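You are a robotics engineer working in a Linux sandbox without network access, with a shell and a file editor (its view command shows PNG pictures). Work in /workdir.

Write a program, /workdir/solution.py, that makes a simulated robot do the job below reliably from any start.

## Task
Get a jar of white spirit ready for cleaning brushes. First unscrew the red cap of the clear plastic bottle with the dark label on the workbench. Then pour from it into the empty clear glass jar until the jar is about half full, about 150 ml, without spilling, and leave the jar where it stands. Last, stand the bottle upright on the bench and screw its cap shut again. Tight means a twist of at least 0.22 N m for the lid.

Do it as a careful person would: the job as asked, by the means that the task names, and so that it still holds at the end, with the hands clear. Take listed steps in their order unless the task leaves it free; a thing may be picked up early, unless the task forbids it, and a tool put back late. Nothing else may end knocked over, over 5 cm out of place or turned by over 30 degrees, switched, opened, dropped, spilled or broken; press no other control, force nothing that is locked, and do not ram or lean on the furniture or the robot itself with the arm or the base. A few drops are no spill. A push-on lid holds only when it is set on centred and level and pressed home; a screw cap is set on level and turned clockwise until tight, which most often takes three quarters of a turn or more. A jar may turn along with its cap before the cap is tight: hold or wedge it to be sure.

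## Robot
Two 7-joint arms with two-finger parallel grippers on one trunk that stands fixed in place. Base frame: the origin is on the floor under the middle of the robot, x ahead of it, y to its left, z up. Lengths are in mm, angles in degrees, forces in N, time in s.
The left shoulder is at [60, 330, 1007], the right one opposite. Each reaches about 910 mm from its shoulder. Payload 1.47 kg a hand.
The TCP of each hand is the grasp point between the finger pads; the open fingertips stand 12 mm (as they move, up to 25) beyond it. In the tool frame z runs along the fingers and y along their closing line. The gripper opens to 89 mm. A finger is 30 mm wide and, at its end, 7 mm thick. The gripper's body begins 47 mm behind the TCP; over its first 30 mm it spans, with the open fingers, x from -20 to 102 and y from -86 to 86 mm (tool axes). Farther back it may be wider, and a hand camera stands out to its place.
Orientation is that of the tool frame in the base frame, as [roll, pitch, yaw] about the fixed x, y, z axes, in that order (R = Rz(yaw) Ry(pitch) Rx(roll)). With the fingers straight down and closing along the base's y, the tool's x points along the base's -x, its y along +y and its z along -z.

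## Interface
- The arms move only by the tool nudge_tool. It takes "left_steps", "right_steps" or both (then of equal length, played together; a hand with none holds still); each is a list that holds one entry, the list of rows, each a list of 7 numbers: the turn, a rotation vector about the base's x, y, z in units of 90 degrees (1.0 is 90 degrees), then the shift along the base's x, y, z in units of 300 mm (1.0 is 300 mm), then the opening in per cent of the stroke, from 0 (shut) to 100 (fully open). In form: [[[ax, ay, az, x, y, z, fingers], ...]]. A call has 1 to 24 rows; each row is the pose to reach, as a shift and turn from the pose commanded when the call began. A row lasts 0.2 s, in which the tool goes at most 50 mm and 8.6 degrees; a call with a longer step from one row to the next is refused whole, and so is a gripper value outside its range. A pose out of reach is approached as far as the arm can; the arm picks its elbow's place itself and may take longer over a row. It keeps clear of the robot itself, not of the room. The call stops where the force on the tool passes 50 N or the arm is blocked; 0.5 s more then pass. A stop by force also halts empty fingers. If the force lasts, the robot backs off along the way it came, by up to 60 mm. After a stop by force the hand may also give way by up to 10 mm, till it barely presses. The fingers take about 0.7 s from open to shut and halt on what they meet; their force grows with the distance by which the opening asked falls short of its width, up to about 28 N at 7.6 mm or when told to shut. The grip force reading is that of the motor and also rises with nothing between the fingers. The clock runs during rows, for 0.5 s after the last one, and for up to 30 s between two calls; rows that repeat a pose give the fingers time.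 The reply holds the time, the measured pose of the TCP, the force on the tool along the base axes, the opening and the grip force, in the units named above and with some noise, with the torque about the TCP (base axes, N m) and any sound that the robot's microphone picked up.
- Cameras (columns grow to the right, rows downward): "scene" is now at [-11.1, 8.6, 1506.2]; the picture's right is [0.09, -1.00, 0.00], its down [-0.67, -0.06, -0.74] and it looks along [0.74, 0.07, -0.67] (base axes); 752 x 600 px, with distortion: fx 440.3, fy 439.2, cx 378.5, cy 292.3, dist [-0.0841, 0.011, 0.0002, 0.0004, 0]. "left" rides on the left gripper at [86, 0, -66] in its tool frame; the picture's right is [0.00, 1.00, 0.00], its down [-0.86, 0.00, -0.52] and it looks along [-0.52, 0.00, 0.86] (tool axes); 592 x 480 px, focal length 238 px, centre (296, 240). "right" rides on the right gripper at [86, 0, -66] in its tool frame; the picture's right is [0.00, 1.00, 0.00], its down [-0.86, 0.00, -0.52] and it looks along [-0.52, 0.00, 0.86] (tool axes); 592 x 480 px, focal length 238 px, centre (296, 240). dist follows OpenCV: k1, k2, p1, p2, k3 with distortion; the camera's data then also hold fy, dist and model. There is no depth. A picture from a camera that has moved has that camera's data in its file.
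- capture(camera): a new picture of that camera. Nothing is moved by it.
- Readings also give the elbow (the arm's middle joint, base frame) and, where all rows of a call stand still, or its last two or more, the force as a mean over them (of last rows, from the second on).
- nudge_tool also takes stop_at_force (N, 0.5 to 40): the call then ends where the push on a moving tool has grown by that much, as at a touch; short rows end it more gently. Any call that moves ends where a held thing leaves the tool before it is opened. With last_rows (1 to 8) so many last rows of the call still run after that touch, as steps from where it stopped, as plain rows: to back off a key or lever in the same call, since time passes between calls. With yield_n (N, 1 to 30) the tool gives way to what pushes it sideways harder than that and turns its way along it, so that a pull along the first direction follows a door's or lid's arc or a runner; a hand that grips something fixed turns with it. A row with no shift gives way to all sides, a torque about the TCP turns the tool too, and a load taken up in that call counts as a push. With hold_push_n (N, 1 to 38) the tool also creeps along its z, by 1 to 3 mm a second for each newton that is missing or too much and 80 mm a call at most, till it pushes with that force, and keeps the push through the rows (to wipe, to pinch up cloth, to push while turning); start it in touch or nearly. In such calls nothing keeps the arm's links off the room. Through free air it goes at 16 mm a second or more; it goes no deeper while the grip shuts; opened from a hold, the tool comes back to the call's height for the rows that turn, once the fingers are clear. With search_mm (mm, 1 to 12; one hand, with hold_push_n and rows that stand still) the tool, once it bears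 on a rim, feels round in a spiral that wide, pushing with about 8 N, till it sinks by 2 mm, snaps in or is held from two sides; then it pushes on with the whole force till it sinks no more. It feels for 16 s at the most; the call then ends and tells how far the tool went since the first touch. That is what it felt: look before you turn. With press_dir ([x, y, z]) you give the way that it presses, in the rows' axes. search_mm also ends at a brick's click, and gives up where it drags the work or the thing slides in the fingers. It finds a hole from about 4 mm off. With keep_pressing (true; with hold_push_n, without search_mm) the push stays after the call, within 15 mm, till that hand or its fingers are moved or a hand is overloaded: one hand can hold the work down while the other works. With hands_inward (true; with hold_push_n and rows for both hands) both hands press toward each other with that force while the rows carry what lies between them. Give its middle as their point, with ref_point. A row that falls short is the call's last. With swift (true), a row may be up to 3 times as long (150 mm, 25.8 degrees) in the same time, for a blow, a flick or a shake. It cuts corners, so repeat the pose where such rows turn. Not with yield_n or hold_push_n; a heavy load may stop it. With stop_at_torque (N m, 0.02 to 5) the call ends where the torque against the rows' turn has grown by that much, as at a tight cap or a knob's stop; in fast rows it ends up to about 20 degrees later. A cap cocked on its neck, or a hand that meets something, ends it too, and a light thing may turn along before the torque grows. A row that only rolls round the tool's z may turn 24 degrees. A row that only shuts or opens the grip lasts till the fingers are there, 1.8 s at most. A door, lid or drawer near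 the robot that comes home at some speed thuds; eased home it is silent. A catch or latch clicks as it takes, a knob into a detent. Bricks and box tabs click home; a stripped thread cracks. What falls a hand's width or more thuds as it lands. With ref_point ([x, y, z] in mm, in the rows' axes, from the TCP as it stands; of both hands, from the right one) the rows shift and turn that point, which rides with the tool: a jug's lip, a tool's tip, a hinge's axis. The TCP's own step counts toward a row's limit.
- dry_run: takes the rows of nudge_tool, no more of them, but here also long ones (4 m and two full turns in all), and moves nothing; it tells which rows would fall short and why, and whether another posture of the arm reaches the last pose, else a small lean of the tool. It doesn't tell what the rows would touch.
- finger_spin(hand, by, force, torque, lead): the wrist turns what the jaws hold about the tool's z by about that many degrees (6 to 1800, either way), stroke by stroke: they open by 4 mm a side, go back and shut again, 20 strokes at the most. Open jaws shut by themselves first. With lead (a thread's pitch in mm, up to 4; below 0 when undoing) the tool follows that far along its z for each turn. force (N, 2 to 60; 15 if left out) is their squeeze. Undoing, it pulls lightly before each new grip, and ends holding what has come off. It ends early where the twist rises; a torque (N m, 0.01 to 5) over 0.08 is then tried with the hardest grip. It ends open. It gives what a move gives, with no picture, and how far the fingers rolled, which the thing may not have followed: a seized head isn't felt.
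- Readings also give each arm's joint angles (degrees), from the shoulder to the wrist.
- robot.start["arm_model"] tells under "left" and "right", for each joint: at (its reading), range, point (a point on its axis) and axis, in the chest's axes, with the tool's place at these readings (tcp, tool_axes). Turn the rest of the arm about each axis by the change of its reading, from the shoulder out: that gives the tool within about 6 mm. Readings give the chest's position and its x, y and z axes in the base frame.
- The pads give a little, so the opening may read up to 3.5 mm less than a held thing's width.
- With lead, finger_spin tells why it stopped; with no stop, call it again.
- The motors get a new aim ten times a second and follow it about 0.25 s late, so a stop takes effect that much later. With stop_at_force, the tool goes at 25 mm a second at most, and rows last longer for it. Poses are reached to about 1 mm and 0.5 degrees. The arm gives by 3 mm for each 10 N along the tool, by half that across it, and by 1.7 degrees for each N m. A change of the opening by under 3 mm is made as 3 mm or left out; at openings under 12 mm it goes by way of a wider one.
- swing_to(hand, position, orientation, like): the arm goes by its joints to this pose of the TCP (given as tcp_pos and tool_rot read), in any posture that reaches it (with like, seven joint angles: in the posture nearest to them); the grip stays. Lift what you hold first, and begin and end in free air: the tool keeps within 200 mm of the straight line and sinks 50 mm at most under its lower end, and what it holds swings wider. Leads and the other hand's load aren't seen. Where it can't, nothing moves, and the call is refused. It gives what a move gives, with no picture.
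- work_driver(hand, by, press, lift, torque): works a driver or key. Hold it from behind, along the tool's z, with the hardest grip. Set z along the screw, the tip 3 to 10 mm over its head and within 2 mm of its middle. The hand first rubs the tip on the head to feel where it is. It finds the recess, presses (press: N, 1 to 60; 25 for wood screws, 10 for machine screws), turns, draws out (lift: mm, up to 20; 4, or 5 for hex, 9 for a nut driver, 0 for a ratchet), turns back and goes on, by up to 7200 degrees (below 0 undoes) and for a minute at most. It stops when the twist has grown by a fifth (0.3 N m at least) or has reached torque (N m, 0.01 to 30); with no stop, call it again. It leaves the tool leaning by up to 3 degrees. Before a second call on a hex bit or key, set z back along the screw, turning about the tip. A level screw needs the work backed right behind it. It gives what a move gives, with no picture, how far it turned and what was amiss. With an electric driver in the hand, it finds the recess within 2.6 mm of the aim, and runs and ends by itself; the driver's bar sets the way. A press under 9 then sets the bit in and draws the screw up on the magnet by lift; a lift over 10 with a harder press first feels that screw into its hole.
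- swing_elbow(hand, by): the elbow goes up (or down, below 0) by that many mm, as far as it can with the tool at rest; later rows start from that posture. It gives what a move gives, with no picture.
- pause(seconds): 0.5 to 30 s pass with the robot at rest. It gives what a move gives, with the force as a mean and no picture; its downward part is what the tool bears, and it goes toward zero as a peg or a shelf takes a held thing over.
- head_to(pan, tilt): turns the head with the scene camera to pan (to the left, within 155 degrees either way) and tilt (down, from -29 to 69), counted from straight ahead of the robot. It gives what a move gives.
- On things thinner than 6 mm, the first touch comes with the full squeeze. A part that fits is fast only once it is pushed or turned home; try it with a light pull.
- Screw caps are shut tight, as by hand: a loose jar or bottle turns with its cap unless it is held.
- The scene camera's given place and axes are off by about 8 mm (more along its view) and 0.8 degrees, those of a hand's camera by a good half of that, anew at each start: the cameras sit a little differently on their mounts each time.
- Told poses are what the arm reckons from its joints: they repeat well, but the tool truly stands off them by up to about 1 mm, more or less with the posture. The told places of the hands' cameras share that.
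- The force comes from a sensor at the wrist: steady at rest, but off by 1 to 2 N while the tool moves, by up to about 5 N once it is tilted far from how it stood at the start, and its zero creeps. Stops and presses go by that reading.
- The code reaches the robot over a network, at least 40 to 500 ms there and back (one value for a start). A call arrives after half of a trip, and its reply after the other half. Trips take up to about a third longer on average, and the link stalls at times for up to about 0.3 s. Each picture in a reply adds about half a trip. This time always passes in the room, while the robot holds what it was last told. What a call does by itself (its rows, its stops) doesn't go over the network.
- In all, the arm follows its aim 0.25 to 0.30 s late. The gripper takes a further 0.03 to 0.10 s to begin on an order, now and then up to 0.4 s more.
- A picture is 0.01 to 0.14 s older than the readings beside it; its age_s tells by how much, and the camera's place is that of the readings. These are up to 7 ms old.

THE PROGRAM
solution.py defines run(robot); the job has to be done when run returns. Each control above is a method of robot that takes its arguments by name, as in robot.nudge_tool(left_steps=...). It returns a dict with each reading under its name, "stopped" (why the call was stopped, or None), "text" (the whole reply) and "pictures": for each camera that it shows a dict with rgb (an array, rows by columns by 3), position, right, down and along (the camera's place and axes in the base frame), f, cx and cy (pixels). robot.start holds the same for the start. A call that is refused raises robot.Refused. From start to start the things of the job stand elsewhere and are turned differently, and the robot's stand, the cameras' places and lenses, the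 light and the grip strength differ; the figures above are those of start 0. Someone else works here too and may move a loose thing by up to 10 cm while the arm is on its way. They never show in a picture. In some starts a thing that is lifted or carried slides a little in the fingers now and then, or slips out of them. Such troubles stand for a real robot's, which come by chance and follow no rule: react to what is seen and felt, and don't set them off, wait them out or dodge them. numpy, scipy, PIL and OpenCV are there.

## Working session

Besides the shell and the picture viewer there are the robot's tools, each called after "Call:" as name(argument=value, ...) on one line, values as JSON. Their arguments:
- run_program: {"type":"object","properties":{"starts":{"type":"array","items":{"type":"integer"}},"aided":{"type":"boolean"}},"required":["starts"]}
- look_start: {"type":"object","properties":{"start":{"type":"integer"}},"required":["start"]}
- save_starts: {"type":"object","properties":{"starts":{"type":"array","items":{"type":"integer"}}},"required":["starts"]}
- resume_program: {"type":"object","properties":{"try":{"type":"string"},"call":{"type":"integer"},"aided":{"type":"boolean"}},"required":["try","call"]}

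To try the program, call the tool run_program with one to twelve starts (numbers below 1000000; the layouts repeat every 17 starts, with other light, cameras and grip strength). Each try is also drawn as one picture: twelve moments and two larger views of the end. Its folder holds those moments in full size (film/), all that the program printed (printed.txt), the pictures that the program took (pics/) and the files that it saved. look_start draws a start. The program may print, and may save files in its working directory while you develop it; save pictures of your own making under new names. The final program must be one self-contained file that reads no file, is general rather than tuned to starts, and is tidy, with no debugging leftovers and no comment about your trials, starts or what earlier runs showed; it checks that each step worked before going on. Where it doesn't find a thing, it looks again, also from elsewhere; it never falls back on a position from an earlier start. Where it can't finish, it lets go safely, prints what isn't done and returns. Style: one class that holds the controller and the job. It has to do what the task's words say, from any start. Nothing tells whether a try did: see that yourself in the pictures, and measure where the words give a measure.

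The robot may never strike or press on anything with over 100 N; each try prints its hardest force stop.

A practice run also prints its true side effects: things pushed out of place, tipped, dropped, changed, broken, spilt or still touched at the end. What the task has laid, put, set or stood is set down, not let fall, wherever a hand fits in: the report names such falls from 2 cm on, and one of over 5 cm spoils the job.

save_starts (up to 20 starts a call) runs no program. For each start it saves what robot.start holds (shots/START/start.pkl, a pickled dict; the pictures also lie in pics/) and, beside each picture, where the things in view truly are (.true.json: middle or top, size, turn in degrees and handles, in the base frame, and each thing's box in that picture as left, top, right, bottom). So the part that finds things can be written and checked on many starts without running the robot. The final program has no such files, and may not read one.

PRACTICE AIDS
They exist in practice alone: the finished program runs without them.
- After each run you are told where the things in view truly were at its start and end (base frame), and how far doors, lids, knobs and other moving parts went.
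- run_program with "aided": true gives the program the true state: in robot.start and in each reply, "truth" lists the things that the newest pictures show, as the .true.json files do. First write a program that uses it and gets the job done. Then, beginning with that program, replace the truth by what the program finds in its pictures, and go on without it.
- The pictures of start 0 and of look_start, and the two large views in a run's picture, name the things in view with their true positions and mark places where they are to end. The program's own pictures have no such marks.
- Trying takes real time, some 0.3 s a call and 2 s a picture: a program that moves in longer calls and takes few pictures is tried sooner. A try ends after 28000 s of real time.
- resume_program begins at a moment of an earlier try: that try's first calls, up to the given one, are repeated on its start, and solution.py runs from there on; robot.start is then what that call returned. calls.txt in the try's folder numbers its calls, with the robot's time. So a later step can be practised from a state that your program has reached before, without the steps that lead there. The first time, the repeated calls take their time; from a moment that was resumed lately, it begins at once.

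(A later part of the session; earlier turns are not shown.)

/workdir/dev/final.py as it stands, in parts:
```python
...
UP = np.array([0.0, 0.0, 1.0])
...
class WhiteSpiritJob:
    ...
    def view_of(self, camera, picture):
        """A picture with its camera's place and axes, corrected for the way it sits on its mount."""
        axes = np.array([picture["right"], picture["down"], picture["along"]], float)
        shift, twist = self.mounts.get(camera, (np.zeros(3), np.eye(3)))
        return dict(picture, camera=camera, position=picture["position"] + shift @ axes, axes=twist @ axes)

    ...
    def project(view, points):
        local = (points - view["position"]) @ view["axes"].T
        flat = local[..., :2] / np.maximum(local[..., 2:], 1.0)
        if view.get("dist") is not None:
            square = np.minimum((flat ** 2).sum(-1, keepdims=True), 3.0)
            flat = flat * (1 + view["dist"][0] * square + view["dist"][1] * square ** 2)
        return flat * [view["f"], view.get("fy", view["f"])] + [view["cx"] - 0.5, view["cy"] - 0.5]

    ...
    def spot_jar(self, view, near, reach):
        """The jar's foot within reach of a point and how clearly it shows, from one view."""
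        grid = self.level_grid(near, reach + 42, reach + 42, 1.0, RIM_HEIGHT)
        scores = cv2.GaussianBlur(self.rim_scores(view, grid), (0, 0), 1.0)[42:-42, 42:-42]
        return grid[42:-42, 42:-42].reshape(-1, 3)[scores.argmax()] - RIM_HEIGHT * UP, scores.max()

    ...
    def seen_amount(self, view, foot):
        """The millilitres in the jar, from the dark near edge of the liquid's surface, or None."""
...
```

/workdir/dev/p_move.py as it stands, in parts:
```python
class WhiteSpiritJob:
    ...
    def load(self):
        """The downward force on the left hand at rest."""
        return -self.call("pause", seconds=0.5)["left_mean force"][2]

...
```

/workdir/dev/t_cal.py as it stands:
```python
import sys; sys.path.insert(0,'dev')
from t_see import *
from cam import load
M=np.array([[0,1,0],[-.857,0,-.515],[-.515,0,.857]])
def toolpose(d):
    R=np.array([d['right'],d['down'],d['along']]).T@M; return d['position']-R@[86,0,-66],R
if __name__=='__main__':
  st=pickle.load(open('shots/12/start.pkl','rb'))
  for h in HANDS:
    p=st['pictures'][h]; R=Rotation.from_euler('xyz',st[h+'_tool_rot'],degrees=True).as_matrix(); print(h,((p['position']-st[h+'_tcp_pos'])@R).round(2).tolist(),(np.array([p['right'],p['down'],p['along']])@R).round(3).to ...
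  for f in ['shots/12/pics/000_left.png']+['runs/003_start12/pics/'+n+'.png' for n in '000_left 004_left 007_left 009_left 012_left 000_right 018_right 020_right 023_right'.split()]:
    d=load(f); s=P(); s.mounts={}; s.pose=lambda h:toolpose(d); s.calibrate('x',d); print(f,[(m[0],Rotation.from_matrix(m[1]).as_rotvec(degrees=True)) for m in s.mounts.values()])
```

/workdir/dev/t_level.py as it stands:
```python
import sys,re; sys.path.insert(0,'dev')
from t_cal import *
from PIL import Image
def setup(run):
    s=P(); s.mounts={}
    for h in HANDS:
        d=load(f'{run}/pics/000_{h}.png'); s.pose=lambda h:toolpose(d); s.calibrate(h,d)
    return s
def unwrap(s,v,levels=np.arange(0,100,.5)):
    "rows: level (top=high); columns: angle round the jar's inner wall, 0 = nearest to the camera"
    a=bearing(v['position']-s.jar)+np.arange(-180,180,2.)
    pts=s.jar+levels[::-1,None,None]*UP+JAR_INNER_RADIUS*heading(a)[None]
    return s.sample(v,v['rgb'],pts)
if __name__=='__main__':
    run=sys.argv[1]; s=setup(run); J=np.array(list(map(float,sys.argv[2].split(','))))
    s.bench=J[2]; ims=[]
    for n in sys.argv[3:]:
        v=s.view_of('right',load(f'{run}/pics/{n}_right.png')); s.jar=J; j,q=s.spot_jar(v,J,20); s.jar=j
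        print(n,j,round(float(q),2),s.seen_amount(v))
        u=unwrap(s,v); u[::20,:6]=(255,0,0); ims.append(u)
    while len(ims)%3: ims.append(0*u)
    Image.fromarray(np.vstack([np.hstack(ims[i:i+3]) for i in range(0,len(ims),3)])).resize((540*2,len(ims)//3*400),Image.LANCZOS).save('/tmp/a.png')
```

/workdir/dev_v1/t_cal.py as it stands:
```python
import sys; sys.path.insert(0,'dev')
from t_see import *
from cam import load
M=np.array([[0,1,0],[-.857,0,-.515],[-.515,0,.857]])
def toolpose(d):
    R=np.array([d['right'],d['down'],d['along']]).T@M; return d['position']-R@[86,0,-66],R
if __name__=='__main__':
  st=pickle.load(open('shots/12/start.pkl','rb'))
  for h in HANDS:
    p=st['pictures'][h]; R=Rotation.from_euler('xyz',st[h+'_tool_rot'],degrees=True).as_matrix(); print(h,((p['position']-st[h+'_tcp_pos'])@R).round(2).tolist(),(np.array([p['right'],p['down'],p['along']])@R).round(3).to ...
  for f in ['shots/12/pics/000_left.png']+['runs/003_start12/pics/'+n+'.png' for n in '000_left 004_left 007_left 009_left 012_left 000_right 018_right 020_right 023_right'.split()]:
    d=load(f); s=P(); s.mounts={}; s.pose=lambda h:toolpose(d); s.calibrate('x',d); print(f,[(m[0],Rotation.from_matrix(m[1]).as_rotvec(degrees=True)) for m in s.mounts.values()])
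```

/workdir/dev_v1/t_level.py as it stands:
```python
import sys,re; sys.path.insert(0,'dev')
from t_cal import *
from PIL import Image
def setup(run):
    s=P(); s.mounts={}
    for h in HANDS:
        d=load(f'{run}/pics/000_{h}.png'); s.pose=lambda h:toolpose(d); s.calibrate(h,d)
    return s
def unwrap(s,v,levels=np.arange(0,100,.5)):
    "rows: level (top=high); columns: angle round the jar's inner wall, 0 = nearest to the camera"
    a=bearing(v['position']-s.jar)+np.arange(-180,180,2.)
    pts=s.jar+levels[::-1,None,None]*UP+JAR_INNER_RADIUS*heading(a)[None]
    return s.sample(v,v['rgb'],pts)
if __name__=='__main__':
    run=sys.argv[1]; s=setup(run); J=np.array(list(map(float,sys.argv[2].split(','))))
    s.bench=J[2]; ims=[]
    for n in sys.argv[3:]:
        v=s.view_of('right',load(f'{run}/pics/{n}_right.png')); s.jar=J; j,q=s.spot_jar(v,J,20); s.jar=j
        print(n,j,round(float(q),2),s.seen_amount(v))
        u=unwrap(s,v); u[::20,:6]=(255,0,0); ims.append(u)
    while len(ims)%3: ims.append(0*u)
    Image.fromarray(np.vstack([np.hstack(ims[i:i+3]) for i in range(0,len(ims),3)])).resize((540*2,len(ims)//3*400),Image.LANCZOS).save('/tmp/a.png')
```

```bash
cd /workdir; for s in 4 2 7; do echo == $s; sed -n '/grip_body/,$p' runs/010_start$s/printed.txt | grep -E 'pause|nudge_tool left|weighed' | sed 's/nudge_tool left/n/; s/\[[0-9]*s\]//; s/ q=.*//' | cut -c1-120; done
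```

```text
== 4
#44  t=118.0 n p=[649.4, -229.3, 924.8] F=[-0.4, 0.3, -1.7] w=73.3/33.6
#45  t=121.1 n p=[540.4, -126.2, 1057.7] F=[-0.6, 0.0, -1.7] w=73.0/33.6
#46  t=122.5 pause left p=[540.5, -126.2, 1058.0] F=[-0.62, 0.03, -1.78] w=73.0/33.6
#48  t=126.6 n p=[695.3, 153.5, 1055.2] F=[-0.9, 0.5, -2.0] w=73.0/33.6
#50  t=131.6 n p=[690.0, 122.4, 930.1] F=[-0.7, 0.4, -2.1] w=73.0/33.6
#55  t=140.6 n p=[688.3, 119.2, 901.2] F=[-0.9, 0.5, -2.5] w=73.0/33.6
#56  t=142.0 pause left p=[688.4, 119.2, 901.0] F=[-0.71, 0.57, -2.37] w=73.0/33.6
#57  t=144.2 n p=[688.0, 120.2, 909.6] F=[-0.7, 1.3, -2.4] w=73.0/33.6
#58  t=145.4 n p=[688.3, 119.8, 911.0] F=[-0.9, 0.8, -2.6] w=73.0/33.6
#60  t=147.2 n p=[688.2, 120.5, 913.0] F=[-0.8, 0.8, -2.3] w=73.0/33.6
#62  t=149.1 n p=[687.6, 119.8, 914.5] F=[-0.8, 0.8, -2.4] w=73.0/33.6
#64  t=151.0 n p=[688.1, 119.6, 916.1] F=[-1.0, 1.0, -1.9] w=73.0/33.6
#66  t=152.9 n p=[687.7, 119.4, 918.1] F=[-1.1, 0.7, -1.8] w=73.0/33.6
#68  t=154.8 n p=[687.7, 119.4, 918.3] F=[-1.14, 0.7, -1.51] w=73.0/33.6
#70  t=158.5 n p=[687.5, 119.2, 900.6] F=[-1.2, 1.0, -1.4] w=73.0/33.6
#71  t=159.9 pause left p=[687.4, 119.4, 900.6] F=[-1.05, 1.1, -1.29] w=73.0/33.6
    DEV weighed 141 seen 128.75388556462713
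#77  t=165.4 n p=[687.5, 120.2, 904.2] F=[-1.2, 1.2, -1.0] w=73.0/33.6
#78  t=166.9 pause left p=[687.7, 120.1, 904.9] F=[-1.31, 0.78, -1.03] w=73.0/33.6
#79  t=168.7 n p=[688.0, 119.7, 914.7] F=[-1.3, 1.0, -1.2] w=73.0/33.6
#80  t=169.9 n p=[688.2, 119.3, 916.4] F=[-1.3, 1.1, -1.1] w=73.0/33.6
#82  t=171.8 n p=[688.2, 119.2, 917.7] F=[-1.4, 0.9, -1.3] w=73.0/33.6
#84  t=173.6 n p=[687.3, 119.0, 919.9] F=[-1.3, 0.7, -1.3] w=73.0/33.6
#86  t=175.6 n p=[687.5, 118.8, 922.9] F=[-1.1, 1.0, -1.4] w=73.0/33.6
#88  t=177.6 n p=[687.8, 117.9, 925.7] F=[-0.9, 0.7, -1.3] w=73.0/33.6
#90  t=180.2 n p=[688.1, 119.3, 905.3] F=[-1.1, 0.8, -1.2] w=73.0/33.6
#91  t=181.6 pause left p=[687.7, 119.8, 905.5] F=[-0.96, 1.19, -1.1] w=73.0/33.6
    DEV weighed 126 seen 178.84955272206363
#95  t=188.1 n p=[698.2, 152.9, 1066.7] F=[-0.7, 0.5, -0.7] w=73.0/33.6
#96  t=190.8 n p=[543.8, -127.3, 1074.8] F=[-0.4, 0.6, -0.7] w=73.0/33.6
#98  t=194.7 n p=[655.8, -229.7, 943.5] F=[-0.8, 0.1, -0.5] w=73.0/33.6
#99  t=195.9 n p=[655.9, -231.4, 934.1] F=[-0.6, 0.1, -0.4] w=73.0/33.6
#100  t=198.2 n p=[655.4, -231.1, 926.3] F=[-0.4, 0.2, 1.3] w=73.0/33.6
#101  t=199.8 n p=[655.5, -231.0, 926.2] F=[-0.6, 0.29, 1.55] w=88.3/33.6
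#103  t=201.8 n p=[666.2, -241.1, 909.2] F=[-0.2, 0.3, 1.7] w=88.3/33.6
#104  t=204.0 n p=[666.0, -240.9, 909.7] F=[-0.8, 0.52, 1.74] w=73.3/33.6
#121  t=258.4 n p=[666.4, -240.4, 909.7] F=[-0.6, 0.32, 1.31] w=89.0/89.0
#122  t=259.9 n p=[614.8, -192.6, 909.6] F=[-0.1, 0.1, 1.8] w=89.0/89.0
#123  t=264.9 n p=[680.5, 401.6, 1190.5] F=[-0.8, 1.8, 1.4] w=89.0/89.0
== 2
#43  t=97.1 n p=[621.7, -121.0, 926.0] F=[0.8, -0.5, -4.4] w=73.0/34.6
#44  t=100.0 n p=[505.3, -27.0, 1059.3] F=[0.8, -0.6, -4.3] w=73.0/34.6
#45  t=101.2 pause left p=[505.5, -27.1, 1059.0] F=[0.91, -0.63, -4.45] w=73.0/34.6
#47  t=104.5 n p=[640.6, 423.7, 1056.0] F=[0.8, -0.7, -5.0] w=73.0/34.6
#49  t=108.2 n p=[642.9, 402.7, 922.3] F=[0.7, -0.3, -4.9] w=73.0/34.6
#54  t=115.8 n p=[642.9, 400.9, 897.7] F=[0.4, -0.3, -4.8] w=73.0/34.6
#55  t=117.0 pause left p=[643.0, 400.7, 897.8] F=[0.52, -0.29, -4.84] w=73.0/34.6
#56  t=118.7 n p=[642.0, 402.1, 908.1] F=[0.4, -0.4, -4.7] w=73.0/34.6
#57  t=119.6 n p=[642.5, 402.4, 910.1] F=[0.5, -0.2, -4.7] w=73.0/34.6
#59  t=120.8 n p=[642.7, 402.2, 910.8] F=[0.3, -0.4, -4.8] w=73.0/34.6
#61  t=122.0 n p=[642.1, 401.7, 912.8] F=[0.0, -0.5, -4.6] w=73.0/34.6
#63  t=123.2 n p=[642.7, 402.0, 914.5] F=[0.4, -0.3, -4.6] w=73.0/34.6
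#65  t=124.4 n p=[643.0, 401.1, 915.9] F=[0.4, -0.4, -4.2] w=73.0/34.6
#67  t=125.6 n p=[643.3, 401.2, 916.5] F=[0.6, -0.3, -4.0] w=73.0/34.6
#69  t=126.8 n p=[643.2, 401.4, 916.5] F=[0.46, -0.25, -3.74] w=73.0/34.6
#71  t=127.9 n p=[642.2, 401.5, 917.1] F=[0.6, -0.1, -3.8] w=73.0/34.6
#73  t=129.1 n p=[642.4, 401.5, 917.6] F=[0.4, -0.1, -3.8] w=73.0/34.6
#75  t=130.3 n p=[642.6, 401.3, 919.9] F=[0.6, -0.2, -3.3] w=73.0/34.6
#77  t=132.1 n p=[642.7, 401.3, 897.3] F=[0.6, -0.4, -3.3] w=73.0/34.6
#78  t=133.3 pause left p=[642.6, 401.4, 897.4] F=[0.67, -0.33, -3.21] w=73.0/34.6
    DEV weighed 213 seen 146.68954937312986
#82  t=138.0 n p=[639.0, 424.0, 1057.3] F=[1.0, -0.4, -3.7] w=73.0/34.6
#83  t=141.1 n p=[504.3, -26.7, 1065.2] F=[0.9, -0.6, -3.2] w=73.0/34.6
#85  t=144.5 n p=[625.8, -123.9, 930.8] F=[1.0, -0.3, -2.9] w=73.0/34.6
#86  t=145.6 n p=[625.4, -124.3, 921.4] F=[0.7, -0.7, -3.1] w=73.0/34.6
#87  t=147.3 n p=[626.1, -123.6, 915.7] F=[1.0, -0.4, -1.1] w=73.0/34.6
#88  t=148.6 n p=[625.1, -123.7, 915.6] F=[0.92, -0.48, -1.11] w=88.9/34.6
#90  t=149.9 n p=[631.2, -124.8, 911.2] F=[1.0, -0.5, -1.3] w=88.9/34.6
#91  t=151.8 n p=[631.0, -124.8, 911.6] F=[0.59, -0.67, -0.88] w=73.3/34.6
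#106  t=189.1 n p=[631.2, -124.7, 911.5] F=[0.77, -0.29, -1.03] w=88.5/88.5
#107  t=190.4 n p=[576.3, -81.3, 911.8] F=[1.0, -0.4, -0.8] w=88.5/88.5
#108  t=194.8 n p=[679.5, 399.7, 1189.5] F=[0.5, -0.5, -1.3] w=88.5/88.5
== 7
#43  t=101.1 n p=[622.2, -122.0, 926.4] F=[0.3, -0.5, -3.6] w=74.8/34.3
#44  t=104.2 n p=[504.6, -28.1, 1059.2] F=[0.3, -0.9, -3.6] w=74.8/34.3
#45  t=105.5 pause left p=[504.7, -28.3, 1059.3] F=[0.34, -0.44, -3.54] w=74.8/34.3
#47  t=110.2 n p=[757.3, 462.2, 1057.6] F=[0.3, -0.5, -3.4] w=73.1/34.3
#49  t=114.0 n p=[761.1, 439.0, 923.8] F=[-0.1, -0.2, -3.2] w=73.1/34.3
#54  t=122.9 n p=[761.5, 435.6, 898.0] F=[0.3, -0.9, -3.1] w=73.1/34.3
#55  t=124.2 pause left p=[761.6, 435.7, 898.3] F=[0.31, -0.5, -3.73] w=73.1/34.3
#56  t=126.8 n p=[761.1, 439.1, 907.4] F=[0.1, -0.5, -3.3] w=73.1/34.3
#57  t=127.9 n p=[761.1, 438.5, 908.8] F=[0.3, -0.1, -3.6] w=73.1/34.3
#59  t=129.4 n p=[760.9, 438.3, 910.8] F=[0.1, -0.3, -3.4] w=73.1/34.3
#61  t=131.0 n p=[761.1, 438.3, 912.7] F=[0.0, -0.5, -3.3] w=73.1/34.3
#63  t=132.6 n p=[760.6, 438.6, 914.3] F=[-0.2, -0.3, -2.6] w=73.1/34.3
#65  t=134.1 n p=[761.4, 438.5, 915.0] F=[-0.2, -0.5, -2.4] w=73.1/34.3
#67  t=135.6 n p=[761.4, 438.4, 915.1] F=[-0.14, -0.43, -2.31] w=73.1/34.3
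#69  t=137.2 n p=[761.4, 438.4, 915.1] F=[-0.16, -0.43, -2.17] w=73.1/34.3
#71  t=138.7 n p=[761.4, 438.4, 915.1] F=[-0.15, -0.44, -2.09] w=73.1/34.3
#73  t=140.3 n p=[761.4, 438.4, 916.0] F=[0.0, -0.4, -2.0] w=73.1/34.3
#75  t=143.2 n p=[761.4, 437.3, 898.0] F=[0.0, -0.2, -2.1] w=73.1/34.3
#76  t=144.5 pause left p=[761.3, 437.4, 897.8] F=[0.03, -0.23, -2.08] w=73.1/34.3
    DEV weighed 216 seen 153.45823968768187
#80  t=150.0 n p=[756.3, 463.7, 1061.5] F=[0.4, -0.3, -2.3] w=73.1/34.3
#81  t=153.7 n p=[503.8, -28.2, 1068.6] F=[0.5, -0.4, -2.1] w=72.8/34.3
#83  t=157.3 n p=[625.5, -123.6, 937.0] F=[0.3, -0.6, -2.4] w=72.8/34.3
#84  t=158.3 n p=[625.1, -123.6, 927.3] F=[0.1, -0.6, -2.4] w=72.8/34.3
#85  t=160.4 n p=[625.1, -124.1, 919.5] F=[0.3, -0.4, -2.1] w=72.8/34.3
#86  t=161.9 n p=[625.1, -124.1, 919.8] F=[0.28, -0.36, -0.56] w=88.7/34.3
#88  t=163.5 n p=[625.4, -120.0, 909.8] F=[0.4, -0.6, -0.2] w=88.7/34.3
#89  t=165.2 n p=[624.7, -120.4, 910.0] F=[0.21, -0.67, 0.0] w=73.1/34.3
#104  t=205.6 n p=[625.0, -119.9, 909.9] F=[0.26, -0.75, -0.15] w=88.4/88.4
#105  t=207.2 n p=[570.1, -76.1, 909.6] F=[0.6, -0.6, -0.5] w=88.4/88.4
#106  t=211.8 n p=[679.6, 400.5, 1189.8] F=[0.3, -0.3, -0.1] w=88.4/88.4
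```

```bash
cd /workdir; cat > dev/t_level4.py <<'EOF'
import sys,re; sys.path.insert(0,'dev')
from t_level import *
ims=[];cr=[]
for st in map(int,sys.argv[2:]):
    run=f'runs/{sys.argv[1]}_start{st}'; s=setup(run); txt=open(run+'/printed.txt').read()
    J=np.array(eval(re.search(r'jar=(\[[^]]*\])',txt).group(1)),float); J[2]=780; s.bench=780; s.jar=J
    sc=sorted(glob.glob(run+'/pics/*scene.png')); 
    last=sc[-1]; n=int(last[-13:-10]); rt=[f for f in sorted(glob.glob(run+'/pics/*right.png')) if int(f[-13:-10])<n][-1]
    for f,cam in ((last,'scene'),(rt,'right')):
        d=load(f); v=s.view_of(cam,d); j,q=s.spot_jar(v,J,60); s.jar=j; print(st,cam,j,round(float(q),2),s.seen_amount(v,j))
        u=unwrap(s,v); u[::20,:6]=(255,0,0); ims.append(u)
        c=s.project(v,j+50*UP).astype(int); pad=np.pad(d['rgb'],((60,60),(60,60),(0,0))); c=np.clip(c,0,[d['rgb'].shape[1],d['rgb'].shape[0]]); cr.append(cv2.resize(pad[c[1]+10:c[1]+110,c[0]+15:c[0]+105],(180,200),interpolation=cv2.INTER_CUBIC))
T=[np.hstack([a,b]) for a,b in zip(cr,ims)]
while len(T)%4: T.append(0*T[0])
M=np.vstack([np.hstack(T[i:i+4]) for i in range(0,len(T),4)]); Image.fromarray(M).resize((int(M.shape[1]*1.3),int(M.shape[0]*1.3)),Image.LANCZOS).save('/tmp/a.png')
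EOF
python3 dev/t_level4.py 010 0 2 4 7 10 11 15 16
```

```text
0 scene [636. -10. 780.] 0.52 149.25677265569766
0 right [647.   3. 780.] 0.3 143.70196292803274
2 scene [665. 282. 780.] 0.47 149.39225555489674
2 right [660. 290. 780.] 0.45 148.34304308308384
4 scene [659.  15. 780.] 0.32 185.83403853880472
4 right [658.  18. 780.] 0.33 186.4521858650647
7 scene [788. 328. 780.] 0.4 155.0249548863226
7 right [777. 320. 780.] 0.44 166.82288776881018
10 scene [618. 238. 780.] 0.55 124.00235963936558
10 right [625. 240. 780.] 0.23 114.18149601502135
11 scene [716.  27. 780.] 0.52 150.55683997248087
11 right [708.  31. 780.] 0.46 143.4796050290437
15 scene [554. -57. 780.] 0.48 151.53273734339325
15 right [552. -45. 780.] 0.35 153.58132668137426
16 scene [645.  -3. 780.] 0.42 147.80162753863826
16 right [622. -14. 780.] 0.33 152.77517789612165
```

View /tmp/a.png

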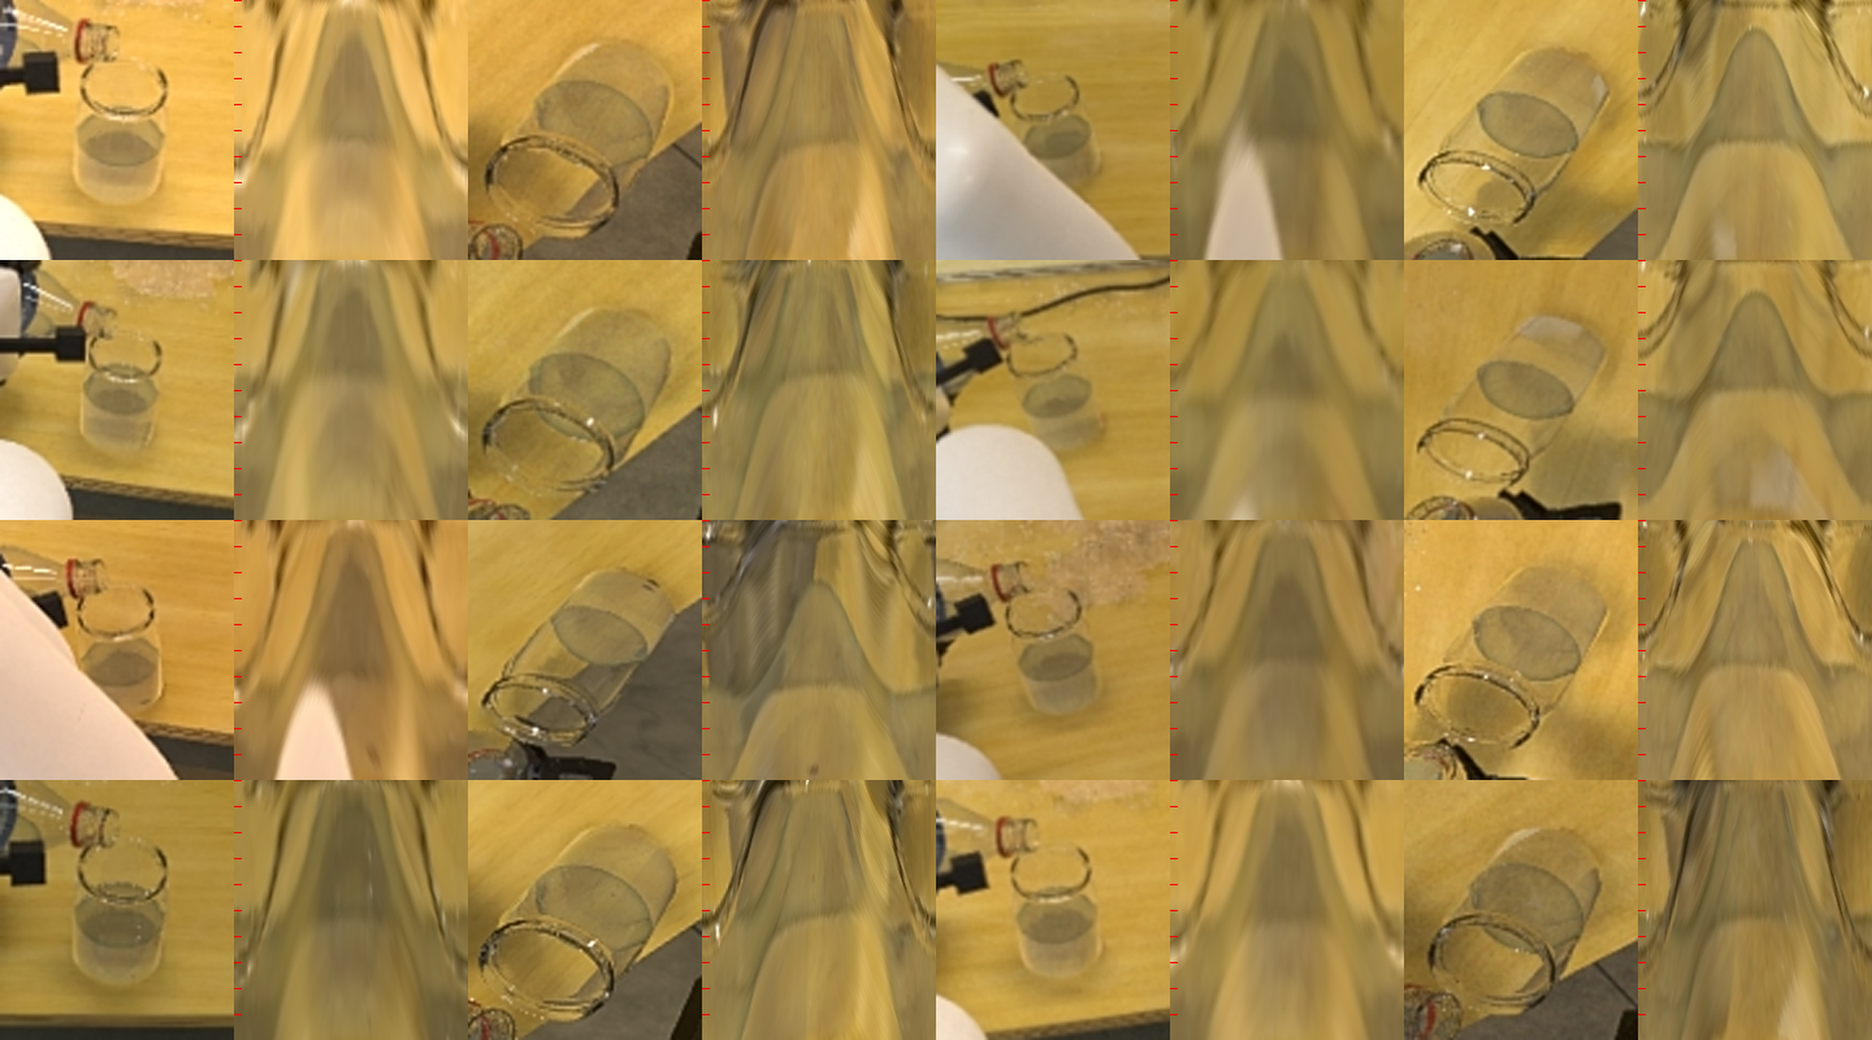

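```bash
cd /workdir && wc -l dev/p_*.py && cat dev/p_head.py dev/p_move.py
```

```text
   88 dev/p_head.py
  444 dev/p_job.py
   48 dev/p_log.py
   98 dev/p_move.py
  233 dev/p_see.py
  911 total
"""Uncap the white spirit, pour about 150 ml of it into the glass jar, and cap it again.

The left hand holds the bottle by its body and pours. The right hand works the cap and keeps it
just over the bottle's place while the cameras watch the jar fill. Lengths are in mm, angles in degrees.
"""
import warnings

import cv2
import numpy as np
from scipy.ndimage import map_coordinates
from scipy.optimize import least_squares
from scipy.spatial.transform import Rotation

HANDS = ("left", "right")
UP = np.array([0.0, 0.0, 1.0])
ROW_SECONDS, ROWS_PER_CALL = 0.2, 24

# The things' shapes. Outlines are (height over the bottle's foot, radius) pairs.
BOTTLE_RADIUS, BOTTLE_HEIGHT, LIP_RADIUS = 38.0, 243.0, 12.0
BOTTLE_INSIDE = np.array([(2, 30), (9, 37.5), (145, 37.5), (160, 35.5), (170, 32), (210, 14.5), (243, 11.5)])
CAP_WIDTH = 35.0
CAPPED_OUTLINE = np.array([(219.0, 17.2), (243.0, 17.1), (245.2, 16.0), (246.0, 14.5)])
CAP_OUTLINE = np.vstack([(224.5, 17.2), CAPPED_OUTLINE[1:]])
RING_OUTLINE = np.array([(219.5, 16.5), (223.0, 16.5)])  # the red seal ring that stays on the neck
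JAR_RADIUS, JAR_HEIGHT, JAR_INNER_RADIUS, JAR_FLOOR = 37.0, 108.0, 34.5, 5.0
RIM_HEIGHT, RIM_RADIUS = 102.0, 31.5  # the dark line that the jar's neck shows in a picture
BOTTLE_NEWTONS, NEWTONS_PER_ML = 0.40, 0.00765

# Straight pieces of an open finger's silhouette in the tool frame, and samples on each.
FINGER_EDGES = [((15.0, 53.2, -18.0), (15.0, 53.2, -6.0), 8), ((15.0, 52.2, 2.0), (15.0, 52.2, 10.0), 6),
                ((15.0, 50.7, 11.9), (15.0, 47.3, 11.9), 4), ((11.0, 44.3, 11.0), (-10.0, 44.3, 11.0), 10),
                ((-13.8, 44.3, 8.0), (-13.8, 44.3, -20.0), 12)]

# Where the hands wait (position, azimuth, pitch), and postures there that are far from all joint limits.
READY = {"left": ((680, 400, 1190), 0, 0), "right": ((520, -280, 1190), 20, 50)}
POSTURES = {"left": (54, 45, -96, 120, -33, -64, 70), "right": (-105, 52, 135, 122, -47, 61, 20)}
# Further places to look from: the right hand's (position, azimuth, pitch) and the head's (pan, tilt).
LOOKOUTS = [(((520, -60, 1230), 35, 50), (10, 42)), (((520, -450, 1230), 5, 45), (-15, 42)),
            (((640, -200, 1200), 25, 55), (0, 52))]

BODY_GRIP, CAP_GRIP = 130.0, 245.0  # heights of the two grips over the bottle's foot
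MOUTH_IN_HAND = np.array([BOTTLE_HEIGHT - BODY_GRIP, 0.0, 0.0])
CAP_OPENING = 60.0  # per cent: clear of the cap, and of the other hand's camera beside it
TARGET_ML, TOLERANCE_ML = 153.0, 15.0
TIGHT_TORQUE, THREAD_LEAD = 0.35, 3.0
# The lip's way to the jar: tilt, height over the rim, and distance short of the jar's middle.
LIP_PATH = np.array([(0, 280, 135), (20, 222, 90), (40, 150, 50), (60, 70, 17), (75, 26, 10), (90, 17, 10)])


def heading(azimuth):
    angle = np.radians(azimuth)
    return np.stack([np.cos(angle), np.sin(angle), np.zeros_like(angle)], -1)


def bearing(vector):
    return np.degrees(np.arctan2(vector[..., 1], vector[..., 0]))


def span(vector):
    """The level length of a vector."""
    return np.hypot(vector[..., 0], vector[..., 1])


def turn(axis, angle):
    return Rotation.from_rotvec(angle * axis, degrees=True).as_matrix()


def turn_between(tool, goal):
    return Rotation.from_matrix(goal @ tool.T).as_rotvec(degrees=True)


def facing(azimuth, pitch):
    """Tool axes with the fingers along an azimuth, pitched down, and the camera on top."""
    left = heading(azimuth + 90)
    return turn(left, pitch) @ np.column_stack([UP, -left, heading(azimuth)])


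def circle(count):
    return heading(np.arange(count) * 360 / count)


def passing_distance(first, last, point):
    """How near the level lines from first to last come to a point."""
    line = (last - first)[..., :2]
    share = ((point - first)[..., :2] * line).sum(-1) / ((line ** 2).sum(-1) + 1e-9)
    return span(first + np.clip(share, 0, 1)[..., None] * (last - first) - point)


class WhiteSpiritJob:
    """The controller of the two arms and their cameras, and the job that they do."""

    def __init__(self, robot):
        self.robot, self.state = robot, dict(robot.start)
        self.aims = {hand: self.pose(hand) for hand in HANDS}
        self.openings = dict.fromkeys(HANDS, 100.0)
        self.shoulders = {hand: np.add(self.state["chest position"], self.state["arm_model"][hand]["point"][0])
                          for hand in HANDS}
        self.mounts = {}  # corrections of the hand cameras' places
        self.bench = self.bottle = self.jar = None  # the bench's height, and the feet of the two things
        self.spots = self.room = None  # points on the bench, and how much bare bench lies round each
        self.azimuth = self.empty_force = None  # of the left hand's grip on the bottle
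        self.mouth = MOUTH_IN_HAND  # the bottle's mouth in the left tool's frame
        self.pour_way = None  # azimuth and slant of the pour
        self.cap_way = self.cap_in_hand = None  # how the cap stood to the neck and to the hand as it came off
        self.lifted = False
        self.contents = self.amount = 0.0  # millilitres in the bottle at first, and in the jar

    # ------------------------------------------------------------------ moving

    def call(self, name, **arguments):
        reply = getattr(self.robot, name)(**arguments)
        self.state.update(reply)
        return reply

    def pose(self, hand):
        tool = Rotation.from_euler("xyz", self.state[f"{hand}_tool_rot"], degrees=True).as_matrix()
        return np.array(self.state[f"{hand}_tcp_pos"]), tool

    def shifted(self, hand, shift):
        return self.aims[hand][0] + shift, self.aims[hand][1]

    def rows(self, hand, poses):
        position, tool = self.aims[hand]
        rows = [np.r_[turn_between(tool, t) / 90, (p - position) / 300, self.openings[hand]] for p, t in poses]
        return {f"{hand}_steps": [np.array(rows).tolist()]}

    def reaches(self, hand, *stops):
        return "fall short" not in self.call("dry_run", **self.rows(hand, stops))["text"]

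    def move(self, hand, *stops, speed=220.0, turning=38.0, wait=0.0, **options):
        """Go in straight lines through the stops, after a wait. Tells whether a touch ended the move."""
        position, tool = self.aims[hand]
        poses = [self.aims[hand]] * round(wait / ROW_SECONDS)
        for goal, goal_tool in stops:
            shift, twist = goal - position, turn_between(tool, goal_tool)
            count = 1 + int(max(np.linalg.norm(shift) / speed, np.linalg.norm(twist) / turning) / ROW_SECONDS)
            poses += [(position + share * shift, turn(twist, share) @ tool) for share in np.arange(1, count + 1) / count]
            position, tool = goal, goal_tool
        for first in range(0, len(poses), ROWS_PER_CALL):
            part = poses[first:first + ROWS_PER_CALL]
            stopped = self.call("nudge_tool", **self.rows(hand, part), **options)["stopped"]
            reached = self.pose(hand)
            short = (np.linalg.norm(reached[0] - part[-1][0]) > 8
                     or np.linalg.norm(turn_between(reached[1], part[-1][1])) > 4)
            self.aims[hand] = reached if stopped or short or "hold_push_n" in options else part[-1]
            if stopped and options:
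                return True
            if stopped or short and not options:
                raise RuntimeError(f"the {hand} hand's move ended early: {stopped or 'out of reach'}")
        return False

    def travel(self, hand, goal, height):
        """Go to a pose by way of a height over the bench that is clear of everything."""
        position, tool = self.aims[hand]
        rise, fall = (max(self.bench + height - p[2], 0) * UP for p in (position, goal[0]))
        self.move(hand, (position + rise, tool), (goal[0] + fall, goal[1]), goal)

    def swing(self, hand, position, azimuth, pitch):
        angles = Rotation.from_matrix(facing(azimuth, pitch)).as_euler("xyz", degrees=True)
        self.call("swing_to", hand=hand, position=list(position), orientation=angles.tolist(),
                  like=list(POSTURES[hand]))
        self.aims[hand] = self.pose(hand)

    def roll_wrist(self, hand, angle):
        """Roll the tool in place until the arm's last joint reads that angle."""
        position, tool = self.aims[hand]
        way = angle - self.state[f"{hand}_joint angles"][6]
        self.move(hand, *((position, turn(tool[:, 2], share * way) @ tool) for share in (0.5, 1)), turning=80)

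    def grip(self, hand, opening):
        self.openings[hand] = opening
        self.move(hand, wait=0.4)

    def holds(self, hand, width):
        return self.openings[hand] == 0 and abs(self.state[f"{hand}_grip_width"] - width) < 0.2 * width

    def load(self):
        """The downward force on the left hand at rest."""
        return -self.call("pause", seconds=0.5)["left_mean force"][2]

    def set_down(self, hand, gap):
        """Lower what the hand holds by about gap, until the bench bears it."""
        self.move(hand, self.shifted(hand, -max(gap - 8, 0) * UP), speed=110)
        if not self.move(hand, self.shifted(hand, -40 * UP), speed=12, stop_at_force=5):
            raise RuntimeError("the bench was not felt under the hand's load")
```

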